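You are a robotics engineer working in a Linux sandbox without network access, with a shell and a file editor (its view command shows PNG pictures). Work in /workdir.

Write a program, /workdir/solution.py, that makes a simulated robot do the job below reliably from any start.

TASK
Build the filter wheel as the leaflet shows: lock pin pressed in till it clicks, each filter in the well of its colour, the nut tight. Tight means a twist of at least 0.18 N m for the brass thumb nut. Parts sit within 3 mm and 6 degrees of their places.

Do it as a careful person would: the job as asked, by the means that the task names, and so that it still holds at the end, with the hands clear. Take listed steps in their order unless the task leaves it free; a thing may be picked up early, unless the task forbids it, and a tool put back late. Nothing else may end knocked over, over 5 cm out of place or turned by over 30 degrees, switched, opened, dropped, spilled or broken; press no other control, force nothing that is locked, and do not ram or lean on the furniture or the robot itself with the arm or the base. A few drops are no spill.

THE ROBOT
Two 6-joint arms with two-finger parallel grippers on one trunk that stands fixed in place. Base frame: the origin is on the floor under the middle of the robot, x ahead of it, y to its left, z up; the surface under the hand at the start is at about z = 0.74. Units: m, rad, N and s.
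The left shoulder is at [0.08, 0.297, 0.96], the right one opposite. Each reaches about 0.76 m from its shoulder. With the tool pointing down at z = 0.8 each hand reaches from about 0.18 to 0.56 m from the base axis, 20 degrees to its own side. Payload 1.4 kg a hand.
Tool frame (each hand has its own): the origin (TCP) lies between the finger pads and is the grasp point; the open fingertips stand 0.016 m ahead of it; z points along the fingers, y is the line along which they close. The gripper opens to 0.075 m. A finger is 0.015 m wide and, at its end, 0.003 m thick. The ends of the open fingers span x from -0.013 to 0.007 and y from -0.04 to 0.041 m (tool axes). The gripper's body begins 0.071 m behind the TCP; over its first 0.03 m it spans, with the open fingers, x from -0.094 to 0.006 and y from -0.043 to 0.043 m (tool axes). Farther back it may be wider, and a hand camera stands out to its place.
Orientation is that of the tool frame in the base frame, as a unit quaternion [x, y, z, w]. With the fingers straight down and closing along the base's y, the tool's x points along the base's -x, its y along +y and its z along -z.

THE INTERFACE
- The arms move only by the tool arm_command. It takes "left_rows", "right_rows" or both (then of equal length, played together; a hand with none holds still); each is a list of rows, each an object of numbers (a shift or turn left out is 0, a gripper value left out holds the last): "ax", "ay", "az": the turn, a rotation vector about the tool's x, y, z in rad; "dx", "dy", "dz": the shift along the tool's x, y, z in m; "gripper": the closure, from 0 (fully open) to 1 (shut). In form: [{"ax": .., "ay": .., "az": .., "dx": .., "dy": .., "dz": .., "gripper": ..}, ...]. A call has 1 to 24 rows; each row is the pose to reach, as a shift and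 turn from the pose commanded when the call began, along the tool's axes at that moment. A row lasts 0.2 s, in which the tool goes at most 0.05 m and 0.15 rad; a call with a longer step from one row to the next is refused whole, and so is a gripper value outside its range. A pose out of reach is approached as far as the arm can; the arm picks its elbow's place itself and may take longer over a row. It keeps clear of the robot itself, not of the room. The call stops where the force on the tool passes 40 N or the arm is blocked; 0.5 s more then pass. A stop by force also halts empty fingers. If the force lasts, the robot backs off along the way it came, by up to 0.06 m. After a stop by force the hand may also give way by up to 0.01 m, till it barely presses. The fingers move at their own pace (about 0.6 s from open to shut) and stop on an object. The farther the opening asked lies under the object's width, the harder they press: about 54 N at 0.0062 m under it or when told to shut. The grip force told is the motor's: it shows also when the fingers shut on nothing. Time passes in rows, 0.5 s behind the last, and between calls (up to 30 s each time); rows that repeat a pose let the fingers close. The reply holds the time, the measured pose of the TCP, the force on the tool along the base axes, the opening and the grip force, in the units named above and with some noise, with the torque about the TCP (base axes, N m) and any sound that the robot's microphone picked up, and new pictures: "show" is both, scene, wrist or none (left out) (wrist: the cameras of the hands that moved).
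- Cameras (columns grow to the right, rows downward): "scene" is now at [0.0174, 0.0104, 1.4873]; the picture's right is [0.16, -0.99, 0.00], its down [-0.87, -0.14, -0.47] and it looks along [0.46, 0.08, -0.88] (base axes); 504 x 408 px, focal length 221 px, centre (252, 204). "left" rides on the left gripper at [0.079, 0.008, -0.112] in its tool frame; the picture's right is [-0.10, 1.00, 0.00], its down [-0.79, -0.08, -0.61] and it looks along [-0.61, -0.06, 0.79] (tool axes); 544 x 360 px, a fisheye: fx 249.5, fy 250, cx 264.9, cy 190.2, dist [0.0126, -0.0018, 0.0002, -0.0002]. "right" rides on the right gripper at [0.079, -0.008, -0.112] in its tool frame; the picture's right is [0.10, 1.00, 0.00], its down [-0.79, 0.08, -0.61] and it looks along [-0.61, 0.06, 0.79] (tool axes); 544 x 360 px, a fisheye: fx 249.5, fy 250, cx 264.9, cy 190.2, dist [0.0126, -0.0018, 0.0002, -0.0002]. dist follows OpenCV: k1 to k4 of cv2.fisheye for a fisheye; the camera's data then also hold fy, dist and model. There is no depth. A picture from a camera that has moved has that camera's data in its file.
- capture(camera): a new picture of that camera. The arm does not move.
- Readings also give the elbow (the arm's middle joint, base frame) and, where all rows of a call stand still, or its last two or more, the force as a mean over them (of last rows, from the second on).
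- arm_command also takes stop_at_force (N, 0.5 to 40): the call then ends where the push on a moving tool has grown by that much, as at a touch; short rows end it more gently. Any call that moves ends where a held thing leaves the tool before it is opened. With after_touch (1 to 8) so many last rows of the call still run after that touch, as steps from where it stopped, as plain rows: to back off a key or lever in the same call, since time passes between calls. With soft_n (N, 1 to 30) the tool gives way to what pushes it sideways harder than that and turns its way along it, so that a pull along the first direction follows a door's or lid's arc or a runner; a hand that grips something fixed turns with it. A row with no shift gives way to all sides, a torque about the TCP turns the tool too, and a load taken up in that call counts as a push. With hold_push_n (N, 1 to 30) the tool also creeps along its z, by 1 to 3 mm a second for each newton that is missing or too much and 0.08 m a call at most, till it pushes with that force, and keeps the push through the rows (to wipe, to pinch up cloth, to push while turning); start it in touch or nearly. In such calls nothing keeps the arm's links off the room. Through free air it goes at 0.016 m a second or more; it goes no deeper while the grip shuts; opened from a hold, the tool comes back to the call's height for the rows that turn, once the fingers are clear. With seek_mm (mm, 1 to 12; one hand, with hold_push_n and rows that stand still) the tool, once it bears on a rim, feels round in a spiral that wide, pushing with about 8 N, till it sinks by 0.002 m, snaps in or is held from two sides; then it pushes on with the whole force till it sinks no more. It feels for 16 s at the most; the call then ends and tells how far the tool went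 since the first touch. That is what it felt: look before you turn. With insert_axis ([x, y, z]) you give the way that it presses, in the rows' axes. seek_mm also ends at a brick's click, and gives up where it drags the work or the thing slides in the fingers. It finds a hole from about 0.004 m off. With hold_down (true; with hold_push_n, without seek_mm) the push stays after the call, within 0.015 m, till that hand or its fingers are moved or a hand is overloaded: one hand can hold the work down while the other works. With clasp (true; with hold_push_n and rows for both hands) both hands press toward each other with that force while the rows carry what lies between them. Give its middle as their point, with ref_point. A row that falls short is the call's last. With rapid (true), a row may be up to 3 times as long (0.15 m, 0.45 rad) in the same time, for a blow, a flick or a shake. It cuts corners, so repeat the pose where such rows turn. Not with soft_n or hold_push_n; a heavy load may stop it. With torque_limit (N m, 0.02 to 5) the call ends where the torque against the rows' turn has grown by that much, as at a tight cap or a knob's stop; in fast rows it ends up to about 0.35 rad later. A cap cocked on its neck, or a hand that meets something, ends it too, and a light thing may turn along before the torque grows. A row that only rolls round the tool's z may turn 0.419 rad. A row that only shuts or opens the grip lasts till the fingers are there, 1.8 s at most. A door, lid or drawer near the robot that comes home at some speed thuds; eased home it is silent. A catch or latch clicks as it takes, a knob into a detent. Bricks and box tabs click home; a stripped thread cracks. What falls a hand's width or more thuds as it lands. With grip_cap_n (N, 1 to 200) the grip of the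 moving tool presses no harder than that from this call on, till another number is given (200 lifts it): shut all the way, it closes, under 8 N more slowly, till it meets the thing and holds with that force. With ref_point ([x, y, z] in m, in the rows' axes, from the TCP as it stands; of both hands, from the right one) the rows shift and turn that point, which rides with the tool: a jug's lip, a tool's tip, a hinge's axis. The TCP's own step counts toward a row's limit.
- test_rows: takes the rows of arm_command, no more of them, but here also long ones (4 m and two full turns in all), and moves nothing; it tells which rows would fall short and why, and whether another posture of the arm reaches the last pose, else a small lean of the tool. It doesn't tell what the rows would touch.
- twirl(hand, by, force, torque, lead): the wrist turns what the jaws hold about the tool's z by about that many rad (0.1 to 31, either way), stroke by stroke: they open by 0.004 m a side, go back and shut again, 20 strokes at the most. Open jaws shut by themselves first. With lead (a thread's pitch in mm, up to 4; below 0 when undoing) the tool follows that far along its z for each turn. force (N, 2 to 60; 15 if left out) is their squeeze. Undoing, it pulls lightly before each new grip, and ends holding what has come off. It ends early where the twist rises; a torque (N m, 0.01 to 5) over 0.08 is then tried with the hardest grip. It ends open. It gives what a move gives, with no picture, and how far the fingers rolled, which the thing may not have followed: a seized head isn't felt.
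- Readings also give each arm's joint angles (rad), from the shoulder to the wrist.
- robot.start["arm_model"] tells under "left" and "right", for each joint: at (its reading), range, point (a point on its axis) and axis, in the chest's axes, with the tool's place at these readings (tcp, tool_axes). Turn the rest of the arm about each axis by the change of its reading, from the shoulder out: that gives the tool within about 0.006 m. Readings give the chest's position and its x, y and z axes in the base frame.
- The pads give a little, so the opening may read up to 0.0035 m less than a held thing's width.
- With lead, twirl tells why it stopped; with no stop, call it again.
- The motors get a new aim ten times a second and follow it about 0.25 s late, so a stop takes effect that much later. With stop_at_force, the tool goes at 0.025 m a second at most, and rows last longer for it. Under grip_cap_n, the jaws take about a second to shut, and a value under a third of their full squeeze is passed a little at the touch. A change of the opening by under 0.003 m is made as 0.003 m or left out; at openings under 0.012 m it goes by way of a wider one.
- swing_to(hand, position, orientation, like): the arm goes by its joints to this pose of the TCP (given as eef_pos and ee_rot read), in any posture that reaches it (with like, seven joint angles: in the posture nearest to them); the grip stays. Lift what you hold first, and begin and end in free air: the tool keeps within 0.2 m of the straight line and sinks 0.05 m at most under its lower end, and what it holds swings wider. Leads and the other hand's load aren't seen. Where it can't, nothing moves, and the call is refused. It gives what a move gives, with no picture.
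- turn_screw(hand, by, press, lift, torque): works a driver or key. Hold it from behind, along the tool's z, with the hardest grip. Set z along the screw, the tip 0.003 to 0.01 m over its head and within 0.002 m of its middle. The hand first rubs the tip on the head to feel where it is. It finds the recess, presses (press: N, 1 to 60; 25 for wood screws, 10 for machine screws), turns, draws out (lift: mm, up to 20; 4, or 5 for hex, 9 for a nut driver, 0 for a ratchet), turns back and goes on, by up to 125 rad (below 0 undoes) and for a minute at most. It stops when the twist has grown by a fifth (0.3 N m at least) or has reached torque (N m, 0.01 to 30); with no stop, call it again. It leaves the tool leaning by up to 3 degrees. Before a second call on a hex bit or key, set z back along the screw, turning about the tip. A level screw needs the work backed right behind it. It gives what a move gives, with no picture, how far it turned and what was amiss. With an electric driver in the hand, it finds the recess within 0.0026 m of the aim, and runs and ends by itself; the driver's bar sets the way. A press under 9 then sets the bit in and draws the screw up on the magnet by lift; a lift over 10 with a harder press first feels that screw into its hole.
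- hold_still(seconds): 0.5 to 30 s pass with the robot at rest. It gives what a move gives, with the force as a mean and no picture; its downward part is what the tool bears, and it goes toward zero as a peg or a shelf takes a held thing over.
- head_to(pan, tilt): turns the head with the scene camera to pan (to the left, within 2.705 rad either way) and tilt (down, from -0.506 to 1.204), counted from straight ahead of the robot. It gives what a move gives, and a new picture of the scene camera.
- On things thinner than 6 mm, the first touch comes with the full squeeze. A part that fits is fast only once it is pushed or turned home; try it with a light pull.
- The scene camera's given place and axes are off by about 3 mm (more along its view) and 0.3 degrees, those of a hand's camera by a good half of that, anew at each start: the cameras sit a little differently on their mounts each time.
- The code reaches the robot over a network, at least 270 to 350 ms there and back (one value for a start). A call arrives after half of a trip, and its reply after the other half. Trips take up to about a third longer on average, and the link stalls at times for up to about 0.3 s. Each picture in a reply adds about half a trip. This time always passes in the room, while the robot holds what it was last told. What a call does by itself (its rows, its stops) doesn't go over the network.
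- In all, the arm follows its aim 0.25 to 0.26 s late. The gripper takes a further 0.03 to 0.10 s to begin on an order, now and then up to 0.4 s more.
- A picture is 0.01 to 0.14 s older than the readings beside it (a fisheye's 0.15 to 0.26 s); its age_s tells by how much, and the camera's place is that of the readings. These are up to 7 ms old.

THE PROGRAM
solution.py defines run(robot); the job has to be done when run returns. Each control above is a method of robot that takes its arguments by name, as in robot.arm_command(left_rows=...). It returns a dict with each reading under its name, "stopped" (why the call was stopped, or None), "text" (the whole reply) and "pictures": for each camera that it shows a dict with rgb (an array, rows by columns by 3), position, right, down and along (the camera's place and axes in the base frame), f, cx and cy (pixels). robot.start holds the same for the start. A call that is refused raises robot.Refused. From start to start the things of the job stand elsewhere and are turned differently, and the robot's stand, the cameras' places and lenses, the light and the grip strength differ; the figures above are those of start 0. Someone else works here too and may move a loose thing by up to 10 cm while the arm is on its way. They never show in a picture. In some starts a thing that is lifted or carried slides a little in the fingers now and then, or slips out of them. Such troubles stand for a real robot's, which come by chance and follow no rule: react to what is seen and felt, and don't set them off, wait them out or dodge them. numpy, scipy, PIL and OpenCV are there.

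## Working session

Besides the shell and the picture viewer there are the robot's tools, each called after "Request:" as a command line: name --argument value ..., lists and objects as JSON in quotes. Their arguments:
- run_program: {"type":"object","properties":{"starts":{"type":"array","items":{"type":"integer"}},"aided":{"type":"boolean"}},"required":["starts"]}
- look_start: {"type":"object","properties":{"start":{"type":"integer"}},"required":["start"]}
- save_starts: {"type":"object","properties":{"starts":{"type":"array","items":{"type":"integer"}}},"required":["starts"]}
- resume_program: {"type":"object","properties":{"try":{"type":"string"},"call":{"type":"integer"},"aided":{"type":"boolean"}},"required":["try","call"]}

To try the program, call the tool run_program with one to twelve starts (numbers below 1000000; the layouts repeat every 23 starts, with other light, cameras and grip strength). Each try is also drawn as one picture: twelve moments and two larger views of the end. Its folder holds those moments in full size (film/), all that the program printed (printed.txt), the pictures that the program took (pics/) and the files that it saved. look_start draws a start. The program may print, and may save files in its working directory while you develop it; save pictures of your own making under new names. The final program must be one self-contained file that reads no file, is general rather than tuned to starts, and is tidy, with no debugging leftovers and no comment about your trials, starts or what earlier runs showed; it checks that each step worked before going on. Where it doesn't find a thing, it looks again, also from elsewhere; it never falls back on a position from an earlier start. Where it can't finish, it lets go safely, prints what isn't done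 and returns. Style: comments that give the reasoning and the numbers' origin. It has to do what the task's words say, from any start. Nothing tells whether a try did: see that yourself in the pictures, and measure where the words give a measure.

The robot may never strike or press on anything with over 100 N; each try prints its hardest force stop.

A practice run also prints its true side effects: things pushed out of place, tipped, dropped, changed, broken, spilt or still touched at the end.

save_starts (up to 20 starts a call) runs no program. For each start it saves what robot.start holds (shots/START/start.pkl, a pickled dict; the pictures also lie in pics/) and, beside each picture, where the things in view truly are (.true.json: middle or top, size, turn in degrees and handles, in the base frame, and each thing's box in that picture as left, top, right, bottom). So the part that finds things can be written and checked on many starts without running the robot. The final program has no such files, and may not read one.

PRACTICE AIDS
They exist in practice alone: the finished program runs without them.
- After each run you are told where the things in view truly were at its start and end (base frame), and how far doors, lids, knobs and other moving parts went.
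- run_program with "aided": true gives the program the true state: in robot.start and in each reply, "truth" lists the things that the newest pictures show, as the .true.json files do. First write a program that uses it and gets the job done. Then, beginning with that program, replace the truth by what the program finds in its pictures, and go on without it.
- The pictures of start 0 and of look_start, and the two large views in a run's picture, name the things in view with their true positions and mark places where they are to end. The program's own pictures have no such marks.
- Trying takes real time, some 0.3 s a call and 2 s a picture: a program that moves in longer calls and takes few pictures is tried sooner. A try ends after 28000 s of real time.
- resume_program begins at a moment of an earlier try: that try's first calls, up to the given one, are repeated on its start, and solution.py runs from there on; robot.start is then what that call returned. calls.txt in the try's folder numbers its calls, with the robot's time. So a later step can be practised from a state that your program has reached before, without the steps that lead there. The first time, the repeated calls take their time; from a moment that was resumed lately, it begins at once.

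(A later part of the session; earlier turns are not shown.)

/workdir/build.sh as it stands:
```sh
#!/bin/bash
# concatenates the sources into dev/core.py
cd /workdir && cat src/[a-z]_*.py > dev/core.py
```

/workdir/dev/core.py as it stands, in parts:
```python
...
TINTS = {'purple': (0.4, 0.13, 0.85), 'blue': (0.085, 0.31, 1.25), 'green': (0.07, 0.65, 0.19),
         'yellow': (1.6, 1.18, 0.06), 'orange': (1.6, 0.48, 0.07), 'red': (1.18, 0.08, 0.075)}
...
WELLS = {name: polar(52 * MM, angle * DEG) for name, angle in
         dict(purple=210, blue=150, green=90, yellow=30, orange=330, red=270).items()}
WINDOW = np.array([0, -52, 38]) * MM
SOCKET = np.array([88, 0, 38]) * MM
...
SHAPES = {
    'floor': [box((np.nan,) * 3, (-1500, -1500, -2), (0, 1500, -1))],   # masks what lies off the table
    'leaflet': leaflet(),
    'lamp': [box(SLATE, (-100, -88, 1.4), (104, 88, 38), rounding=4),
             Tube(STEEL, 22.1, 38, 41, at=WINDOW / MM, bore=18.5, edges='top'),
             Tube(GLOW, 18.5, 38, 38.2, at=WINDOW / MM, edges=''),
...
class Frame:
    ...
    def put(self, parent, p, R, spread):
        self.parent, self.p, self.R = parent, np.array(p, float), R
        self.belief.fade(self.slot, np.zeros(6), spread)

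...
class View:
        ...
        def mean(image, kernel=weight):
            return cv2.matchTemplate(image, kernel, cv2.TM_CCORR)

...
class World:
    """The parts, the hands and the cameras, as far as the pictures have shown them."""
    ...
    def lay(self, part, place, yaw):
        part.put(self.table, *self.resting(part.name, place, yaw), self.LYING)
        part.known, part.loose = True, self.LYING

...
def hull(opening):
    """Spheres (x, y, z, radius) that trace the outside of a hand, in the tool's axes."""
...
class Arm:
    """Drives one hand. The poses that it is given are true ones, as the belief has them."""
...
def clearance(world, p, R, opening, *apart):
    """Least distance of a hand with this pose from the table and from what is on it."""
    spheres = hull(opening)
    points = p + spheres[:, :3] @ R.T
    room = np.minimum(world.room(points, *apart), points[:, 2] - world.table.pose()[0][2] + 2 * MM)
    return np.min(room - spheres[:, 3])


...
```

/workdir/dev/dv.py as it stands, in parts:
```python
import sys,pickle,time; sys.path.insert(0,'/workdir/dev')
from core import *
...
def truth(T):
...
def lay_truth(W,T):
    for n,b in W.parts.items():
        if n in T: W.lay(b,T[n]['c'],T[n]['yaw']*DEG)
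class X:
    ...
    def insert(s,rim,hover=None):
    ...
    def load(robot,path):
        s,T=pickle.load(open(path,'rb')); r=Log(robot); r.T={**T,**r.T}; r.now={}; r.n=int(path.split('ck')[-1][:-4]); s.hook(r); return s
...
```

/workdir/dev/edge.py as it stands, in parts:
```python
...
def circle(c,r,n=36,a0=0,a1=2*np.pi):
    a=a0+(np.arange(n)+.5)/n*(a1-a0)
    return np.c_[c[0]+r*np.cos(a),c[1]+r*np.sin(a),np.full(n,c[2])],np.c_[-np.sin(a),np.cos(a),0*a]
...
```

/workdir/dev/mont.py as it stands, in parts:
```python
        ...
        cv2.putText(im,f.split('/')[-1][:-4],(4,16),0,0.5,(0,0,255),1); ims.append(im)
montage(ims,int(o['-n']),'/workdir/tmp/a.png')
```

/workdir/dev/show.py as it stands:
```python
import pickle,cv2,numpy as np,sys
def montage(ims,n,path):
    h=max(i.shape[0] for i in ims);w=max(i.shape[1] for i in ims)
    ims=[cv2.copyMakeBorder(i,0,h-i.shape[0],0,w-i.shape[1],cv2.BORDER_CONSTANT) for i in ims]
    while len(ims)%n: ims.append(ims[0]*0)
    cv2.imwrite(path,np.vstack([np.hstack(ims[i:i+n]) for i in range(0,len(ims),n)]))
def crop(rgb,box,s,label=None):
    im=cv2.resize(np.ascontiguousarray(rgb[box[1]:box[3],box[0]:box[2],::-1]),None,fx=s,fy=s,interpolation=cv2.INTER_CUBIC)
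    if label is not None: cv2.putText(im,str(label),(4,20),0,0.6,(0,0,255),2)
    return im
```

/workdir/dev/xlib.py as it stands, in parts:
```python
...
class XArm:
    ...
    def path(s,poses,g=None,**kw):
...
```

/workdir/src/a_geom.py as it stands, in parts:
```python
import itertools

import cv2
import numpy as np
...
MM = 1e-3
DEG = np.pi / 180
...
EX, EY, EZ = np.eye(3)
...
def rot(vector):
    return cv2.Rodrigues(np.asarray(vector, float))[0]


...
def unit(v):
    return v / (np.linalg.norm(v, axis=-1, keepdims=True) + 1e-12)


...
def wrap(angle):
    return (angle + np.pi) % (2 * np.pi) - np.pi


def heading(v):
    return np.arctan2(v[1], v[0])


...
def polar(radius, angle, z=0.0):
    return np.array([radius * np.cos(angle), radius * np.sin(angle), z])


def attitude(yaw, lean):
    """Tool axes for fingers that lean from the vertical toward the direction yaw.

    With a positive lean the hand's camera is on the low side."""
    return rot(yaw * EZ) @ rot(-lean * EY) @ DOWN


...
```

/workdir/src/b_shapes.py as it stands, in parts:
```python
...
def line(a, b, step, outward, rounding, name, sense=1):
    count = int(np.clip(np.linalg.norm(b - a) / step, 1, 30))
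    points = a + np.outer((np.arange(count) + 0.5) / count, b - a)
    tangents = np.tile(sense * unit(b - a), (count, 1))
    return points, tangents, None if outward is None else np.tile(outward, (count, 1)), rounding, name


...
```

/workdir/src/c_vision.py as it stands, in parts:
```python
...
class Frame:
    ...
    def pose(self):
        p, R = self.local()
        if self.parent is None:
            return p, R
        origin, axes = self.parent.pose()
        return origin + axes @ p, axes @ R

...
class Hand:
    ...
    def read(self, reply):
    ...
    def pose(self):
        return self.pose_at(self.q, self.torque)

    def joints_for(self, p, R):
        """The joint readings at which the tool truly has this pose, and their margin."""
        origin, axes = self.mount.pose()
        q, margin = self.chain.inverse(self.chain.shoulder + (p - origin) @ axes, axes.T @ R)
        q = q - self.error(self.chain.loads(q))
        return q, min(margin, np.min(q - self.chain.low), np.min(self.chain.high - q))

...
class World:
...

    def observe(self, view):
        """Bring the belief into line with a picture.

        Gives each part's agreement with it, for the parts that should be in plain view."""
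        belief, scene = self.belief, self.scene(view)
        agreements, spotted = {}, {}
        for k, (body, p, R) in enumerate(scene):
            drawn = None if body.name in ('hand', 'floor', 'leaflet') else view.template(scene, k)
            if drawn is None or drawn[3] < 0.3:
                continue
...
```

```bash
cd /workdir
cat > src/e_plan.py <<'E'


# ---------------------------------------------------------------- choosing a grip
#
# Every part is round, and the jaws close across its axis. So a part keeps its slant to the
# fingers while it is carried: to tilt it, the hand leans differently at the two ends of the way.

# The diameter that the jaws take, and from where to where along the axis; how far above the part's
# underside the fingers must end, to clear the rims around its seat (mm); its weight (N).
Grip = namedtuple('Grip', 'width low high clear weight')
GRIPS = {name: Grip(*np.array(sizes) * MM, weight) for name, (*sizes, weight) in dict(
    collar=(24, 0, 14, 2, 0.4), diffuser=(35.4, 0, 12, 4, 0.15), turret=(30, 4, 34, 12, 0.9),
    pin=(14, 14, 34, 17, 0.05), keeper=(39, 2, 14, 3.5, 0.2), washer=(35.7, 0, 10, 1, 0.6),
    nut=(28, 4, 15, 3, 0.6), **dict.fromkeys(TINTS, (32, 0, 15, 6, 0.1))).items()}
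PLAY = 5 * MM       # between each open finger and the part
TIPS = np.array([[6.6, 0, 16.8], [-6.9, 0, 13.8]]) * MM     # the corners of a finger's end
# Farther over, the gripper's body or the camera would meet the table.
LEANS = np.array([-44, -41, -35, -25, -12, 0, 10, 20, 30, 40, 44, 46, 48, 50, 52]) * DEG
YAWS = np.arange(-180, 180, 10) * DEG

# A way for a part to rest: the middle of its gripped length, its tilt for a hand with one of these
# yaws, and how far below that middle the fingers may go.
Rest = namedtuple('Rest', 'middle tilt yaws depth')
Leg = namedtuple('Leg', 'merit arm hold start start_yaw end end_yaw')


def waist(name):
    return (GRIPS[name].low + GRIPS[name].high) / 2 * EZ


def axis_of(yaw, tilt):
    return rot(yaw * EZ) @ rot(-tilt * EY) @ EZ


def underside(name, tilt):
    """How far a tilted part reaches below the middle of its gripped length."""
    return max(solid.radius * abs(np.sin(tilt)) + (waist(name)[2] - z) * np.cos(tilt)
               for solid in SHAPES[name] for z in (solid.low, solid.high))


def rests(name, middle, axis):
    """The ways to describe a part with this axis: a tilted one can be taken from either end."""
    tilt = np.arccos(np.clip(axis[2], -1, 1))
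    if np.sin(tilt) < 0.2:
        ways = [(np.pi * (axis[2] < 0), YAWS)]
    else:
        ways = [(tilt, [heading(-axis)]), (-tilt, [heading(axis)])]
    depth = underside(name, ways[0][0]) - (max(GRIPS[name].clear, 1.5 * MM) if tilt < 1 else 1.5 * MM)
    return [Rest(middle, tilt, yaws, depth) for tilt, yaws in ways]


def hold_for(name, slant, *ends):
    """The part's middle and axis in the tool's axes, where the pads overlap it most."""
    R, grip = attitude(0, slant), GRIPS[name]
    ahead, up = np.meshgrid(np.arange(-25, 25, 0.5), np.arange(-25, 25, 0.5))
    places = np.c_[ahead.ravel(), 0 * up.ravel(), up.ravel()] * MM
    for end in ends:
        vertical = rot(end.tilt * EY) @ EZ
        places = places[places @ vertical + np.min(TIPS @ R.T @ vertical) > -end.depth - 1e-6]
    touch = np.outer(np.linspace(-0.5, 0.5, 9), (grip.high - grip.low) * EZ)
    x, _, z = np.moveaxis((touch - places[:, None]) @ R / MM, 2, 0)
    inside = np.minimum.reduce([6.6 - x, 15 + 0.217 * x - 0.976 * z, 14.4 + 0.745 * x - 0.667 * z, (z + 20) / 2])
    return -places[np.argmax(np.tanh(inside / 4).sum(1))] @ R, EZ @ R


def tool_pose(hold, middle, axis, yaw):
    """The pose in which a tool with this yaw has its part at this middle, with this axis."""
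    def triad(first, across):
        normal = unit(np.cross(first, across))
        return np.array([first, normal, np.cross(first, normal)])

    R = triad(axis, polar(1, yaw + np.pi / 2)).T @ triad(hold[1], EY)
    return middle - R @ hold[0], R


class Planner:
    """Finds the next leg of a part's way to its seat."""

    def __init__(self, arms, part):
        self.arms, self.part, self.world = arms, part, arms[0].world
        self.holds, self.stances = {}, {}

    def merit(self, arm, hold, middle, axis, yaw):
        """How well an arm can stand at the part, and rise from it; None if it cannot."""
        p, R = tool_pose(hold, middle, axis, yaw)
        margin = arm.hand.joints_for(p, R)[1]
        margin = min(margin, arm.hand.joints_for(p + 0.04 * EZ, R)[1]) if margin > 0 else margin
        if margin > 0.02:
            room = self.world.clearance(p, R, hull(GRIPS[self.part.name].width + 2 * PLAY), self.part)
            if room > 0:
                off = abs(wrap(yaw - heading(middle - arm.chain.shoulder)))
                return 0.6 * np.sqrt(min(margin / 0.4, 1)) + np.sqrt(min(room / (7 * MM), 1)) - 0.1 * off
        return None

    def stance(self, arm, hold, rest):
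        """(merit, yaw) of the best way to stand at a rest, or None."""
        key = arm.side, *hold[0], *hold[1], *rest.middle, rest.tilt, *rest.yaws
        if key not in self.stances:
            options = [(self.merit(arm, hold, rest.middle, axis_of(yaw, rest.tilt), yaw), yaw) for yaw in rest.yaws]
            self.stances[key] = max((option for option in options if option[0] is not None), default=None)
        return self.stances[key]

    def leg(self, starts, ends):
        """The best way to carry the part in one grip, or None."""
        options = []
        for arm, start, end, lean in itertools.product(self.arms, starts, ends, LEANS):
            last = wrap(lean - start.tilt + end.tilt)
            if LEANS[0] - 1e-6 < last < LEANS[-1] + 1e-6:
                key = lean, start.tilt, end.tilt, start.depth, end.depth
                if key not in self.holds:
                    self.holds[key] = hold_for(self.part.name, lean - start.tilt, start, end)
                hold = self.holds[key]
                here = self.stance(arm, hold, start)
                there = here and self.stance(arm, hold, end)
                if there:
                    merit = here[0] + there[0] - (abs(lean) + abs(last)) / 2
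                    options.append(Leg(merit, arm, hold, start, here[1], end, there[1]))
        return max(options, key=lambda leg: leg.merit, default=None)

    def spots(self, near):
        """Free places on the table, those that both arms reach with ease first."""
        span = max(solid.radius for solid in self.part.solids)
        edge, top = self.world.parts['floor'].pose()[0][0], self.world.table.pose()[0][2]
        grid = np.array([(x, y, top + 5 * MM) for x in np.arange(edge + span + 0.03, 0.6, 0.02)
                         for y in np.arange(-0.3, 0.55, 0.02)])
        room = np.array([self.world.room(point[None], self.part)[0] for point in grid]) - span
        cost = 0.3 * np.linalg.norm(grid - near, axis=1) + grid[:, 0] - 4 * np.minimum(room, 0.045)
        chosen = []
        for point in grid[room > 0.022][np.argsort(cost[room > 0.022])]:
            if all(np.linalg.norm(point - old) > 0.06 for old in chosen):
                chosen.append(point)
                yield point - 5 * MM * EZ

    def route(self, seat):
        """The first leg toward the seat: right there if it can be, else to a spot on the table
        where the other arm or another grip can take over."""
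        name, axis = self.part.name, self.part.pose()[1][:, 2]
        starts = rests(name, self.part.point(waist(name)), axis)
        direct = self.leg(starts, [seat])
        if direct and direct.merit > GOOD:
            return direct
        axes = [] if name == 'pin' else [EZ] if axis[2] > -0.5 else [-EZ]
        if name == 'pin' or axis[2] < 0.5:
            axes += [polar(1, yaw) for yaw in YAWS[::2]]
        options = [(direct.merit + 0.3, direct)] if direct else []
        for spot in itertools.islice(self.spots((starts[0].middle + seat.middle) / 2), 12):
            for way in axes:
                stops = rests(name, spot + underside(name, np.arccos(way[2])) * EZ, way)
                first = self.leg(starts, stops)
                second = first and self.leg(stops, [seat])
                if second:
                    options.append((min(first.merit, second.merit), first))
                elif first:     # no further from there yet, but nearer the robot or more upright
                    gain = way[2] - axis[2] + 4 * (starts[0].middle[0] - spot[0])
                    options += [(gain + 0.1 * first.merit - 10, first)] if gain > 0.3 else []
            if options and max(option[0] for option in options) > GOOD + 0.3:
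                break
        return max(options, key=lambda option: option[0], default=(0, None))[1]


GOOD = 1.2
E
python - <<'E'
s=open('/workdir/src/a_geom.py').read()
s=s.replace("import itertools\n","import itertools\nfrom collections import namedtuple\n",1)
open('/workdir/src/a_geom.py','w').write(s)
s=open('/workdir/src/c_vision.py').read()
s=s.replace('''    def observe(self, view):
        """Bring''','''    def clearance(self, p, R, spheres, *apart):
        """Least distance of spheres on a tool with this pose from the table and what is on it."""
        points = p + spheres[:, :3] @ R.T
        room = np.minimum(self.room(points, *apart), points[:, 2] - self.table.pose()[0][2])
        return np.min(room - spheres[:, 3])

    def observe(self, view):
        """Bring''')
open('/workdir/src/c_vision.py','w').write(s)
E
./build.sh; ls shots/3 shots/3/pics; python -c "
import json;T=json.load(open('/workdir/shots/3/pics/000_scene.true.json'));print(str(T)[:700])"
```

```text
shots/3:
pics
start.pkl

shots/3/pics:
000_left.json
000_left.png
000_left.true.json
000_right.json
000_right.png
000_right.true.json
000_scene.json
000_scene.png
000_scene.true.json
{'time_s': 0.0, 'things': [{'name': 'filter viewer lamp', 'centre': [0.529, 0.069, 0.792], 'size': [0.204, 0.176, 0.104], 'yaw': -84.0, 'tilt': 0, 'foot_top_z': [0.74, 0.844], 'box': [218, 180, 276, 225]}, {'name': 'opal diffuser', 'centre': [0.463, 0.498, 0.746], 'size': [0.036, 0.036, 0.012], 'yaw': -121.0, 'tilt': 0, 'foot_top_z': [0.74, 0.752], 'box': [124, 206, 136, 216]}, {'name': 'brass collar', 'centre': [0.421, 0.294, 0.747], 'size': [0.024, 0.024, 0.014], 'yaw': 22.0, 'tilt': 0, 'foot_top_z': [0.74, 0.754]}, {'name': 'filter turret', 'centre': [0.581, 0.322, 0.757], 'size': [0.176, 0.154, 0.034], 'yaw':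 103.0, 'tilt': 0, 'foot_top_z': [0.74, 0.774], 'box': [162, 176, 183, 204]}, {'
```

```bash
cd /workdir && cat > dev/lay.py <<'E'
from dv import *
import json,glob
def layout(s):
    T={}; extra={}
    for f in glob.glob('/workdir/shots/%d/pics/*.true.json'%s):
        th=json.load(open(f))['things']; T.update(truth(th))
        for t in th:
            if t['name']=='leaflet': T['leaflet']=dict(c=np.array(t['centre']),yaw=t['yaw'])
    return pickle.load(open('/workdir/shots/%d/start.pkl'%s,'rb')),T
SEATS=dict(collar=38*MM*EZ,diffuser=WINDOW,turret=52*MM*EZ,pin=SOCKET+4.2*MM*EZ,**{n:w+56.2*MM*EZ for n,w in WELLS.items()},keeper=72*MM*EZ,washer=87*MM*EZ,nut=97*MM*EZ)
E
cat > tmp/t3.py <<'E'
import sys; sys.path.insert(0,'/workdir/dev')
from lay import *
for s in map(int,sys.argv[1:]):
    st,T=layout(s); W=World(st); arms=[Arm(None,W,k) for k in('left','right')]
    lay_truth(W,{k:v for k,v in T.items() if k!='leaflet'})
    edge=min(v['c'][0] for v in T.values())-.01; W.lay(W.parts['floor'],(edge,0),0)
    out=[]; t0=time.time()
    for n,seat in SEATS.items():
        part=W.parts[n]; lamp=W.parts['lamp']
        if n not in T: out.append(n+':?'); continue
        txt=''
        for k in range(4):
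            goal=Rest(lamp.point(seat+waist(n)),0,YAWS,waist(n)[2]-GRIPS[n].clear)
            leg=Planner(arms,part).route(goal)
            if leg is None:
                txt+='NONE(%.3f)'%min(np.linalg.norm((part.pose()[0]-a.chain.shoulder)[:2]) for a in arms); break
            ln=lambda r,y: np.arcsin(tool_pose(leg.hold,r.middle,axis_of(y,r.tilt),y)[1][:,2]@polar(1,y))/DEG
            txt+='%s%.0f%s(%.1f)'%(leg.arm.side[0],ln(leg.start,leg.start_yaw),'' if leg.start.tilt==leg.end.tilt else '/%.0f'%ln(leg.end,leg.end_yaw),leg.merit)
            if leg.end is goal: break
            txt+='>'; A=axis_of(leg.end_yaw,leg.end.tilt); R=rot(leg.end_yaw*EZ)@rot(-leg.end.tilt*EY); part.put(None,leg.end.middle-R@waist(n),R,np.zeros(6))
        part.put(lamp,seat,np.eye(3),np.zeros(6)); out.append(n[:3]+':'+txt)
    print(s,'%.0fs'%(time.time()-t0),'pin tilt',T.get('pin',{}).get('tilt'),' '.join(out),flush=True)
E
export OMP_NUM_THREADS=1; (timeout 550 python tmp/t3.py $(seq 0 11) > tmp/o1.txt 2>&1 &  timeout 550 python tmp/t3.py $(seq 12 22) > tmp/o2.txt 2>&1; wait); cat tmp/o1.txt tmp/o2.txt
```

```text
0 26s pin tilt 90 col:l0(2.3) dif:l0(2.4) tur:l10(3.0) pin:l48/-42(1.4) pur:l0(2.6) blu:l0(2.5) gre:r48(1.8) yel:l10(2.4) ora:l10(2.4) red:l20(2.1) kee:r40(2.2) was:l10(2.2) nut:r48(1.6)
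1 30s pin tilt 90 col:l0(2.3) dif:l0(2.4) tur:l0(3.1) pin:l0(2.1)>l48/-42(1.5) pur:l30(2.0) blu:l0(2.5) gre:l40(1.9) yel:l20(2.1) ora:r40(1.9) red:l20(2.1) kee:l0(2.9) was:l0(2.5) nut:l20(2.3)
2 22s pin tilt 90 col:l10(2.2) dif:l0(2.3) tur:l10(3.0) pin:l-41/49(1.2) pur:r48(1.7) blu:l30(2.0) gre:l20(2.1) yel:r30(2.1) ora:l20(2.2) red:l20(2.3) kee:r40(2.2) was:l40(1.8) nut:r40(1.9)
3 17s pin tilt 90 col:l20(2.0) dif:l10(2.2) tur:l20(2.7) pin:l-41/49(1.5) pur:r40(1.9) blu:r50(1.2) gre:r48(1.7) yel:l30(2.0) ora:r30(2.1) red:r30(2.1) kee:l30(2.4) was:NONE(0.711) nut:r48(1.7)
4 24s pin tilt 90 col:l20(1.8) dif:l0(2.2) tur:l30(2.7) pin:l0(2.0)>l-41/49(1.5) pur:r40(1.9) blu:l30(2.1) gre:r44(1.8) yel:r40(1.9) ora:r30(2.1) red:r30(2.1) kee:l30(2.4) was:r48(1.7) nut:r40(1.9)
5 28s pin tilt 90 col:l0(2.3) dif:l0(2.4) tur:l10(3.0) pin:l-0(2.0)>l-44/46(1.5) pur:l20(2.3) blu:r40(1.9) gre:r20(2.1) yel:l20(2.3) ora:r40(1.3) red:l0(2.5) kee:r30(2.3) was:r40(1.8) nut:r40(1.9)
6 24s pin tilt 90 col:l20(2.0) dif:l10(2.3) tur:l20(2.8) pin:l-0(2.0)>l-41/49(1.4) pur:l48(1.8) blu:r50(1.6) gre:l40(1.9) yel:r40(1.9) ora:r30(2.0) red:r40(1.9) kee:l20(2.6) was:r44(1.7) nut:r44(1.8)
7 28s pin tilt 90 col:l0(2.3) dif:l0(2.4) tur:l30(2.7) pin:l30(1.4)>r-44/46(1.5) pur:l0(2.4) blu:l0(2.5) gre:l20(2.3) yel:r40(1.9) ora:l30(2.1) red:l0(2.6) kee:l0(2.8) was:l20(2.1) nut:r48(1.6)
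8 25s pin tilt 80 col:l20(2.0) dif:l0(2.4) tur:l0(2.9) pin:l10(1.6)>r48/-42(1.5) pur:l40(1.9) blu:l30(1.9) gre:r48(1.8) yel:l0(2.4) ora:r30(2.1) red:l0(2.5) kee:l40(2.2) was:r48(1.6) nut:r40(1.8)
9 26s pin tilt 90 col:l0(2.3) dif:l0(2.4) tur:l0(3.2) pin:l-0(2.0)>l-44/46(1.4) pur:r40(1.9) blu:r30(2.1) gre:r20(2.3) yel:l20(2.3) ora:r40(1.9) red:l40(1.9) kee:l0(2.9) was:r30(1.8) nut:l20(2.1)
10 16s pin tilt 90 col:l20(1.9) dif:l0(2.2) tur:l30(2.7) pin:l-41/49(1.4) pur:l20(2.3) blu:r44(1.8) gre:r44(1.9) yel:r40(1.9) ora:r20(2.1) red:r30(2.1) kee:r48(2.1) was:r40(1.8) nut:l40(1.9)
11 14s pin tilt 90 col:r30(1.8) dif:l40(1.7) tur:l30(2.6) pin:l48/-42(1.3) pur:r30(2.0) blu:r20(2.3) gre:r20(2.3) yel:r20(2.1) ora:r40(1.9) red:r40(1.9) kee:r30(2.4) was:r30(1.9) nut:r30(2.0)
12 26s pin tilt 90 col:l20(2.0) dif:l20(2.1) tur:l46(2.4) pin:l-44/46(1.4) pur:r48(1.8) blu:l40(1.9) gre:l20(2.2) yel:r0(3.1)>l30(2.1) ora:r40(2.4)>l30(2.1) red:l48(1.8) kee:l20(2.6) was:l40(1.8) nut:l50(1.3)
13 25s pin tilt 90 col:l0(2.3) dif:l0(2.2) tur:l40(2.5) pin:l48/-42(1.4) pur:r50(1.8)>l48(1.7) blu:l0(2.6) gre:l40(1.9) yel:l30(2.0) ora:r48(1.6) red:l0(2.4) kee:l0(2.9) was:l30(1.9) nut:l20(2.3)
14 19s pin tilt 90 col:l30(1.8) dif:l20(2.1) tur:l30(2.7) pin:l-0(2.0)>r48/-42(1.5) pur:l20(2.3) blu:NONE(0.680) gre:r40(1.9) yel:r30(2.1) ora:NONE(0.625) red:r20(2.2) kee:r30(2.4) was:r30(1.9) nut:r30(2.0)
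15 18s pin tilt 90 col:l30(1.8) dif:l20(2.1) tur:l30(2.7) pin:l-0(1.8)>r48/-42(1.5) pur:r40(1.9) blu:r44(1.8) gre:r40(1.9) yel:r30(2.1) ora:r50(1.4) red:r30(2.1) kee:r40(2.2) was:r40(1.8) nut:r40(1.9)
16 18s pin tilt 90 col:l10(2.2) dif:l0(2.4) tur:l20(2.8) pin:l48/-42(1.4) pur:r40(1.9) blu:l20(2.1) gre:r44(1.8) yel:r40(1.9) ora:l40(1.9) red:r30(2.1) kee:l30(2.3) was:r40(1.8) nut:r40(1.9)
17 24s pin tilt 90 col:l0(2.3) dif:l0(2.4) tur:l40(2.5) pin:l-0(2.0)>r48/-42(1.5) pur:l0(2.5) blu:r48(1.7) gre:l30(1.8) yel:l30(2.0) ora:r48(1.7) red:r30(2.0) kee:l20(2.5) was:r40(1.8) nut:r40(1.9)
18 21s pin tilt 90 col:l0(2.3) dif:l10(2.3) tur:l0(3.0) pin:l48/-42(1.6) pur:r40(1.9) blu:l0(2.6) gre:r40(1.9) yel:r48(1.8) ora:l30(1.9) red:l40(1.9) kee:l20(2.6) was:l20(1.9) nut:r44(1.8)
19 22s pin tilt 90 col:l10(2.2) dif:l0(2.4) tur:l10(2.9) pin:l48/-42(1.5) pur:l20(2.3) blu:l40(1.9) gre:l20(2.2) yel:l40(1.9) ora:r40(1.9) red:r40(1.9) kee:l20(2.6) was:r48(1.6) nut:l0(2.3)
20 22s pin tilt 90 col:l0(2.2) dif:l0(2.4) tur:l20(2.8) pin:l48/-42(1.5) pur:l30(2.1) blu:r48(1.7) gre:r48(1.8) yel:r40(1.9) ora:l30(1.8) red:r30(2.0) kee:l10(2.7) was:l40(1.8) nut:l10(2.3)
21 23s pin tilt 90 col:l0(2.2) dif:l20(2.0) tur:l10(2.9) pin:l-0(2.0)>l-41/49(1.5) pur:l40(1.8) blu:l40(1.9) gre:r44(1.9) yel:r48(1.7) ora:r50(1.4) red:l30(2.1) kee:l20(2.6) was:r44(1.7) nut:r44(1.8)
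22 21s pin tilt 90 col:l10(2.2) dif:l0(2.3) tur:l10(3.0) pin:l-41/49(1.5) pur:r40(1.9) blu:r30(2.1) gre:r20(2.3) yel:r20(2.3) ora:r30(2.0) red:l40(1.9) kee:l10(2.7) was:l10(2.3) nut:r50(1.5)
```

```bash
cd /workdir && cat > tmp/t4.py <<'E'
import sys; sys.path.insert(0,'/workdir/dev')
from lay import *
ims=[]
for s in map(int,sys.argv[1:]):
    st,T=layout(s); im=np.full((330,520,3),255,np.uint8); px=lambda c:(int(300-c[1]*450),int(400-c[0]*450))
    for sh in (.3,-.3):
        for r in(.49,.69): cv2.circle(im,px((.06,sh)),int(r*450),(200,200,200))
    for n,t in T.items():
        if n=='leaflet': cv2.line(im,px(t['c']+[-.07,-.21,0]),px(t['c']+[-.07,.21,0]),(0,0,0),2); continue
        if n=='lamp':
            cv2.polylines(im,[np.array([px(t['c']+rot(t['yaw']*DEG*EZ)@[a,b,0]) for a,b in((-.1,-.088),(.104,-.088),(.104,.088),(-.1,.088))])],True,(0,0,0)); continue
        cv2.circle(im,px(t['c']),int(max(x.radius for x in SHAPES[n])*450),(0,0,255)); cv2.putText(im,n[:3],px(t['c']),0,.35,(0,0,0))
    cv2.putText(im,str(s),(5,20),0,.6,(0,0,0)); ims.append(im)
    if s==14: print({n:t['c'][:2] for n,t in T.items()})
montage(ims,2,'/workdir/tmp/a.png')
E
python tmp/t4.py 3 14 12 13
```

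```text
{'lamp': array([ 0.51, -0.01]), 'diffuser': array([0.44, 0.14]), 'collar': array([0.52, 0.45]), 'turret': array([0.58, 0.24]), 'red': array([ 0.58, -0.2 ]), 'orange': array([ 0.64, -0.06]), 'yellow': array([ 0.52, -0.24]), 'green': array([ 0.61, -0.34]), 'blue': array([ 0.67, -0.  ]), 'purple': array([ 0.38, -0.09]), 'keeper': array([ 0.42, -0.23]), 'washer': array([ 0.38, -0.32]), 'nut': array([ 0.55, -0.32]), 'pin': array([0.45, 0.43]), 'holder': array([0.42, 0.33])}
```

View /workdir/tmp/a.png

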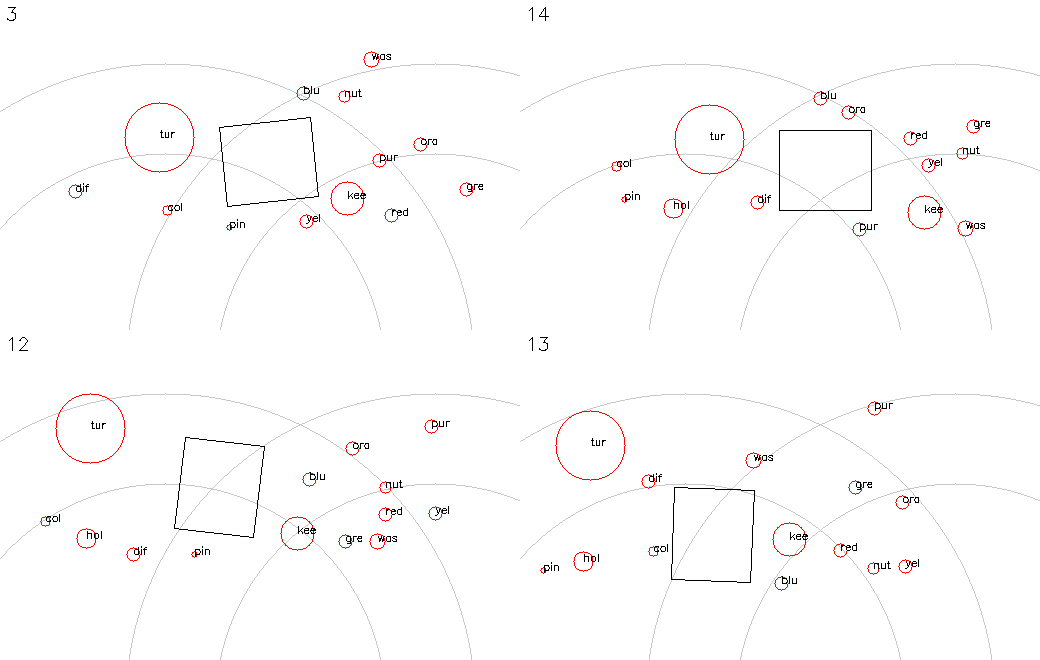

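```bash
cd /workdir && python - <<'E'
s=open('src/e_plan.py').read()
s=s.replace('''

GOOD = 1.2
''','''
    def slide(self, seat):
        """For a part that no hand can grip where it lies: an arm, its tool's axes, and the shift
        by which a shut fingertip can draw the part to where it can be gripped; or None.

        Rolled so that the camera is at its side, a hand reaches 3 cm farther and clears more."""
        name, world, spheres = self.part.name, self.world, hull(0)
        middle, axis = self.part.point(waist(name)), self.part.pose()[1][:, 2]
        top, span = crown(self.part), max(solid.radius for solid in self.part.solids)

        def room(arm, R, shift):
            p = top + shift - R @ lowest(spheres, R)
            if min(arm.hand.joints_for(p + up * EZ, R)[1] for up in (0, 0.04)) < 0.02:
                return -1
            return world.clearance(p, R, spheres, self.part)

        ways = []
        for arm, yaw, lean, roll in itertools.product(self.arms, (-20, 0, 20), range(15, 65, 5), range(-120, 121, 30)):
            R = attitude(heading(top - arm.chain.shoulder) + yaw * DEG, lean * DEG) @ rot(roll * DEG * EZ)
            ways.append((min(room(arm, R, 0), 12 * MM) - 1e-4 * lean, arm, R))
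        ways = sorted((way for way in ways if way[0] > -3 * MM), key=lambda way: -way[0])[:25]
        for length, yaw in itertools.product((0.04, 0.07, 0.1, 0.14) if ways else (), YAWS[::2]):
            line = np.outer(np.linspace(0.2, 1, 5), polar(length, yaw))
            if line[-1, 0] < 0.5 * length and world.room(middle + line, self.part).min() > span + 4 * MM:
                stops = rests(name, middle + line[-1], axis)
                nearest = [next(self.spots(middle), middle)[:2], middle[2]]
                leg = self.leg(stops, [seat]) or self.leg(stops, rests(name, np.hstack(nearest), axis))
                for _, arm, R in ways if leg and leg.merit > GOOD else ():
                    if min(room(arm, R, shift) for shift in line) > 2 * MM:
                        return arm, R, line[-1]
        return None


def crown(part):
    """The middle of a resting part's top."""
    tilt = np.arccos(np.clip(part.pose()[1][2, 2], -1, 1))
    return part.point(waist(part.name)) + underside(part.name, np.pi - tilt) * EZ


def lowest(spheres, R):
    """The lowest point of the fingers' ends, in the tool's axes."""
    ends = spheres[spheres[:, 2] > 13 * MM, :3]
    heights = ends @ R[2]
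    return ends[heights < heights.min() + 0.5 * MM].mean(0)


GOOD = 1.2
''')
open('src/e_plan.py','w').write(s)
s=open('tmp/t3.py').read()
s=s.replace("""for a in arms); break
""","""for a in arms); t1=time.time(); sl=Planner(arms,part).slide(goal)
                if sl is None: break
                txt+='[slide %s z%s y%s by %s %.0fs]'%(sl[0].side,sl[1][:,2],sl[1][:,1],sl[2],time.time()-t1); part.p=part.p+sl[2]; continue
""")
open('tmp/t3.py','w').write(s)
E
./build.sh; export OMP_NUM_THREADS=1; (python tmp/t3.py 3 & python tmp/t3.py 14; wait)
```

```text
3 18s pin tilt 90 col:l20(2.0) dif:l10(2.2) tur:l20(2.7) pin:l-41/49(1.5) pur:r40(1.9) blu:r50(1.2) gre:r48(1.7) yel:l30(2.0) ora:r30(2.1) red:r30(2.1) kee:l30(2.4) was:NONE(0.711)[slide right z[ 0.7  -0.11 -0.71] y[ 0.7  -0.11  0.71] by [-0.04 -0.    0.  ] 1s]r50(1.4) nut:r48(1.7)
14 27s pin tilt 90 col:l30(1.8) dif:l20(2.1) tur:l30(2.7) pin:l-0(2.0)>r48/-42(1.5) pur:l20(2.3) blu:NONE(0.680)[slide left z[ 0.58 -0.28 -0.77] y[-0.69  0.34 -0.64] by [0.01 0.04 0.  ] 5s]l50(1.4) gre:r40(1.9) yel:r30(2.1) ora:NONE(0.625)[slide right z[ 0.42  0.02 -0.91] y[0.91 0.04 0.42] by [-0.01 -0.04  0.  ] 2s]r30(1.3) red:r20(2.2) kee:r30(2.4) was:r30(1.9) nut:r30(2.0)
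```

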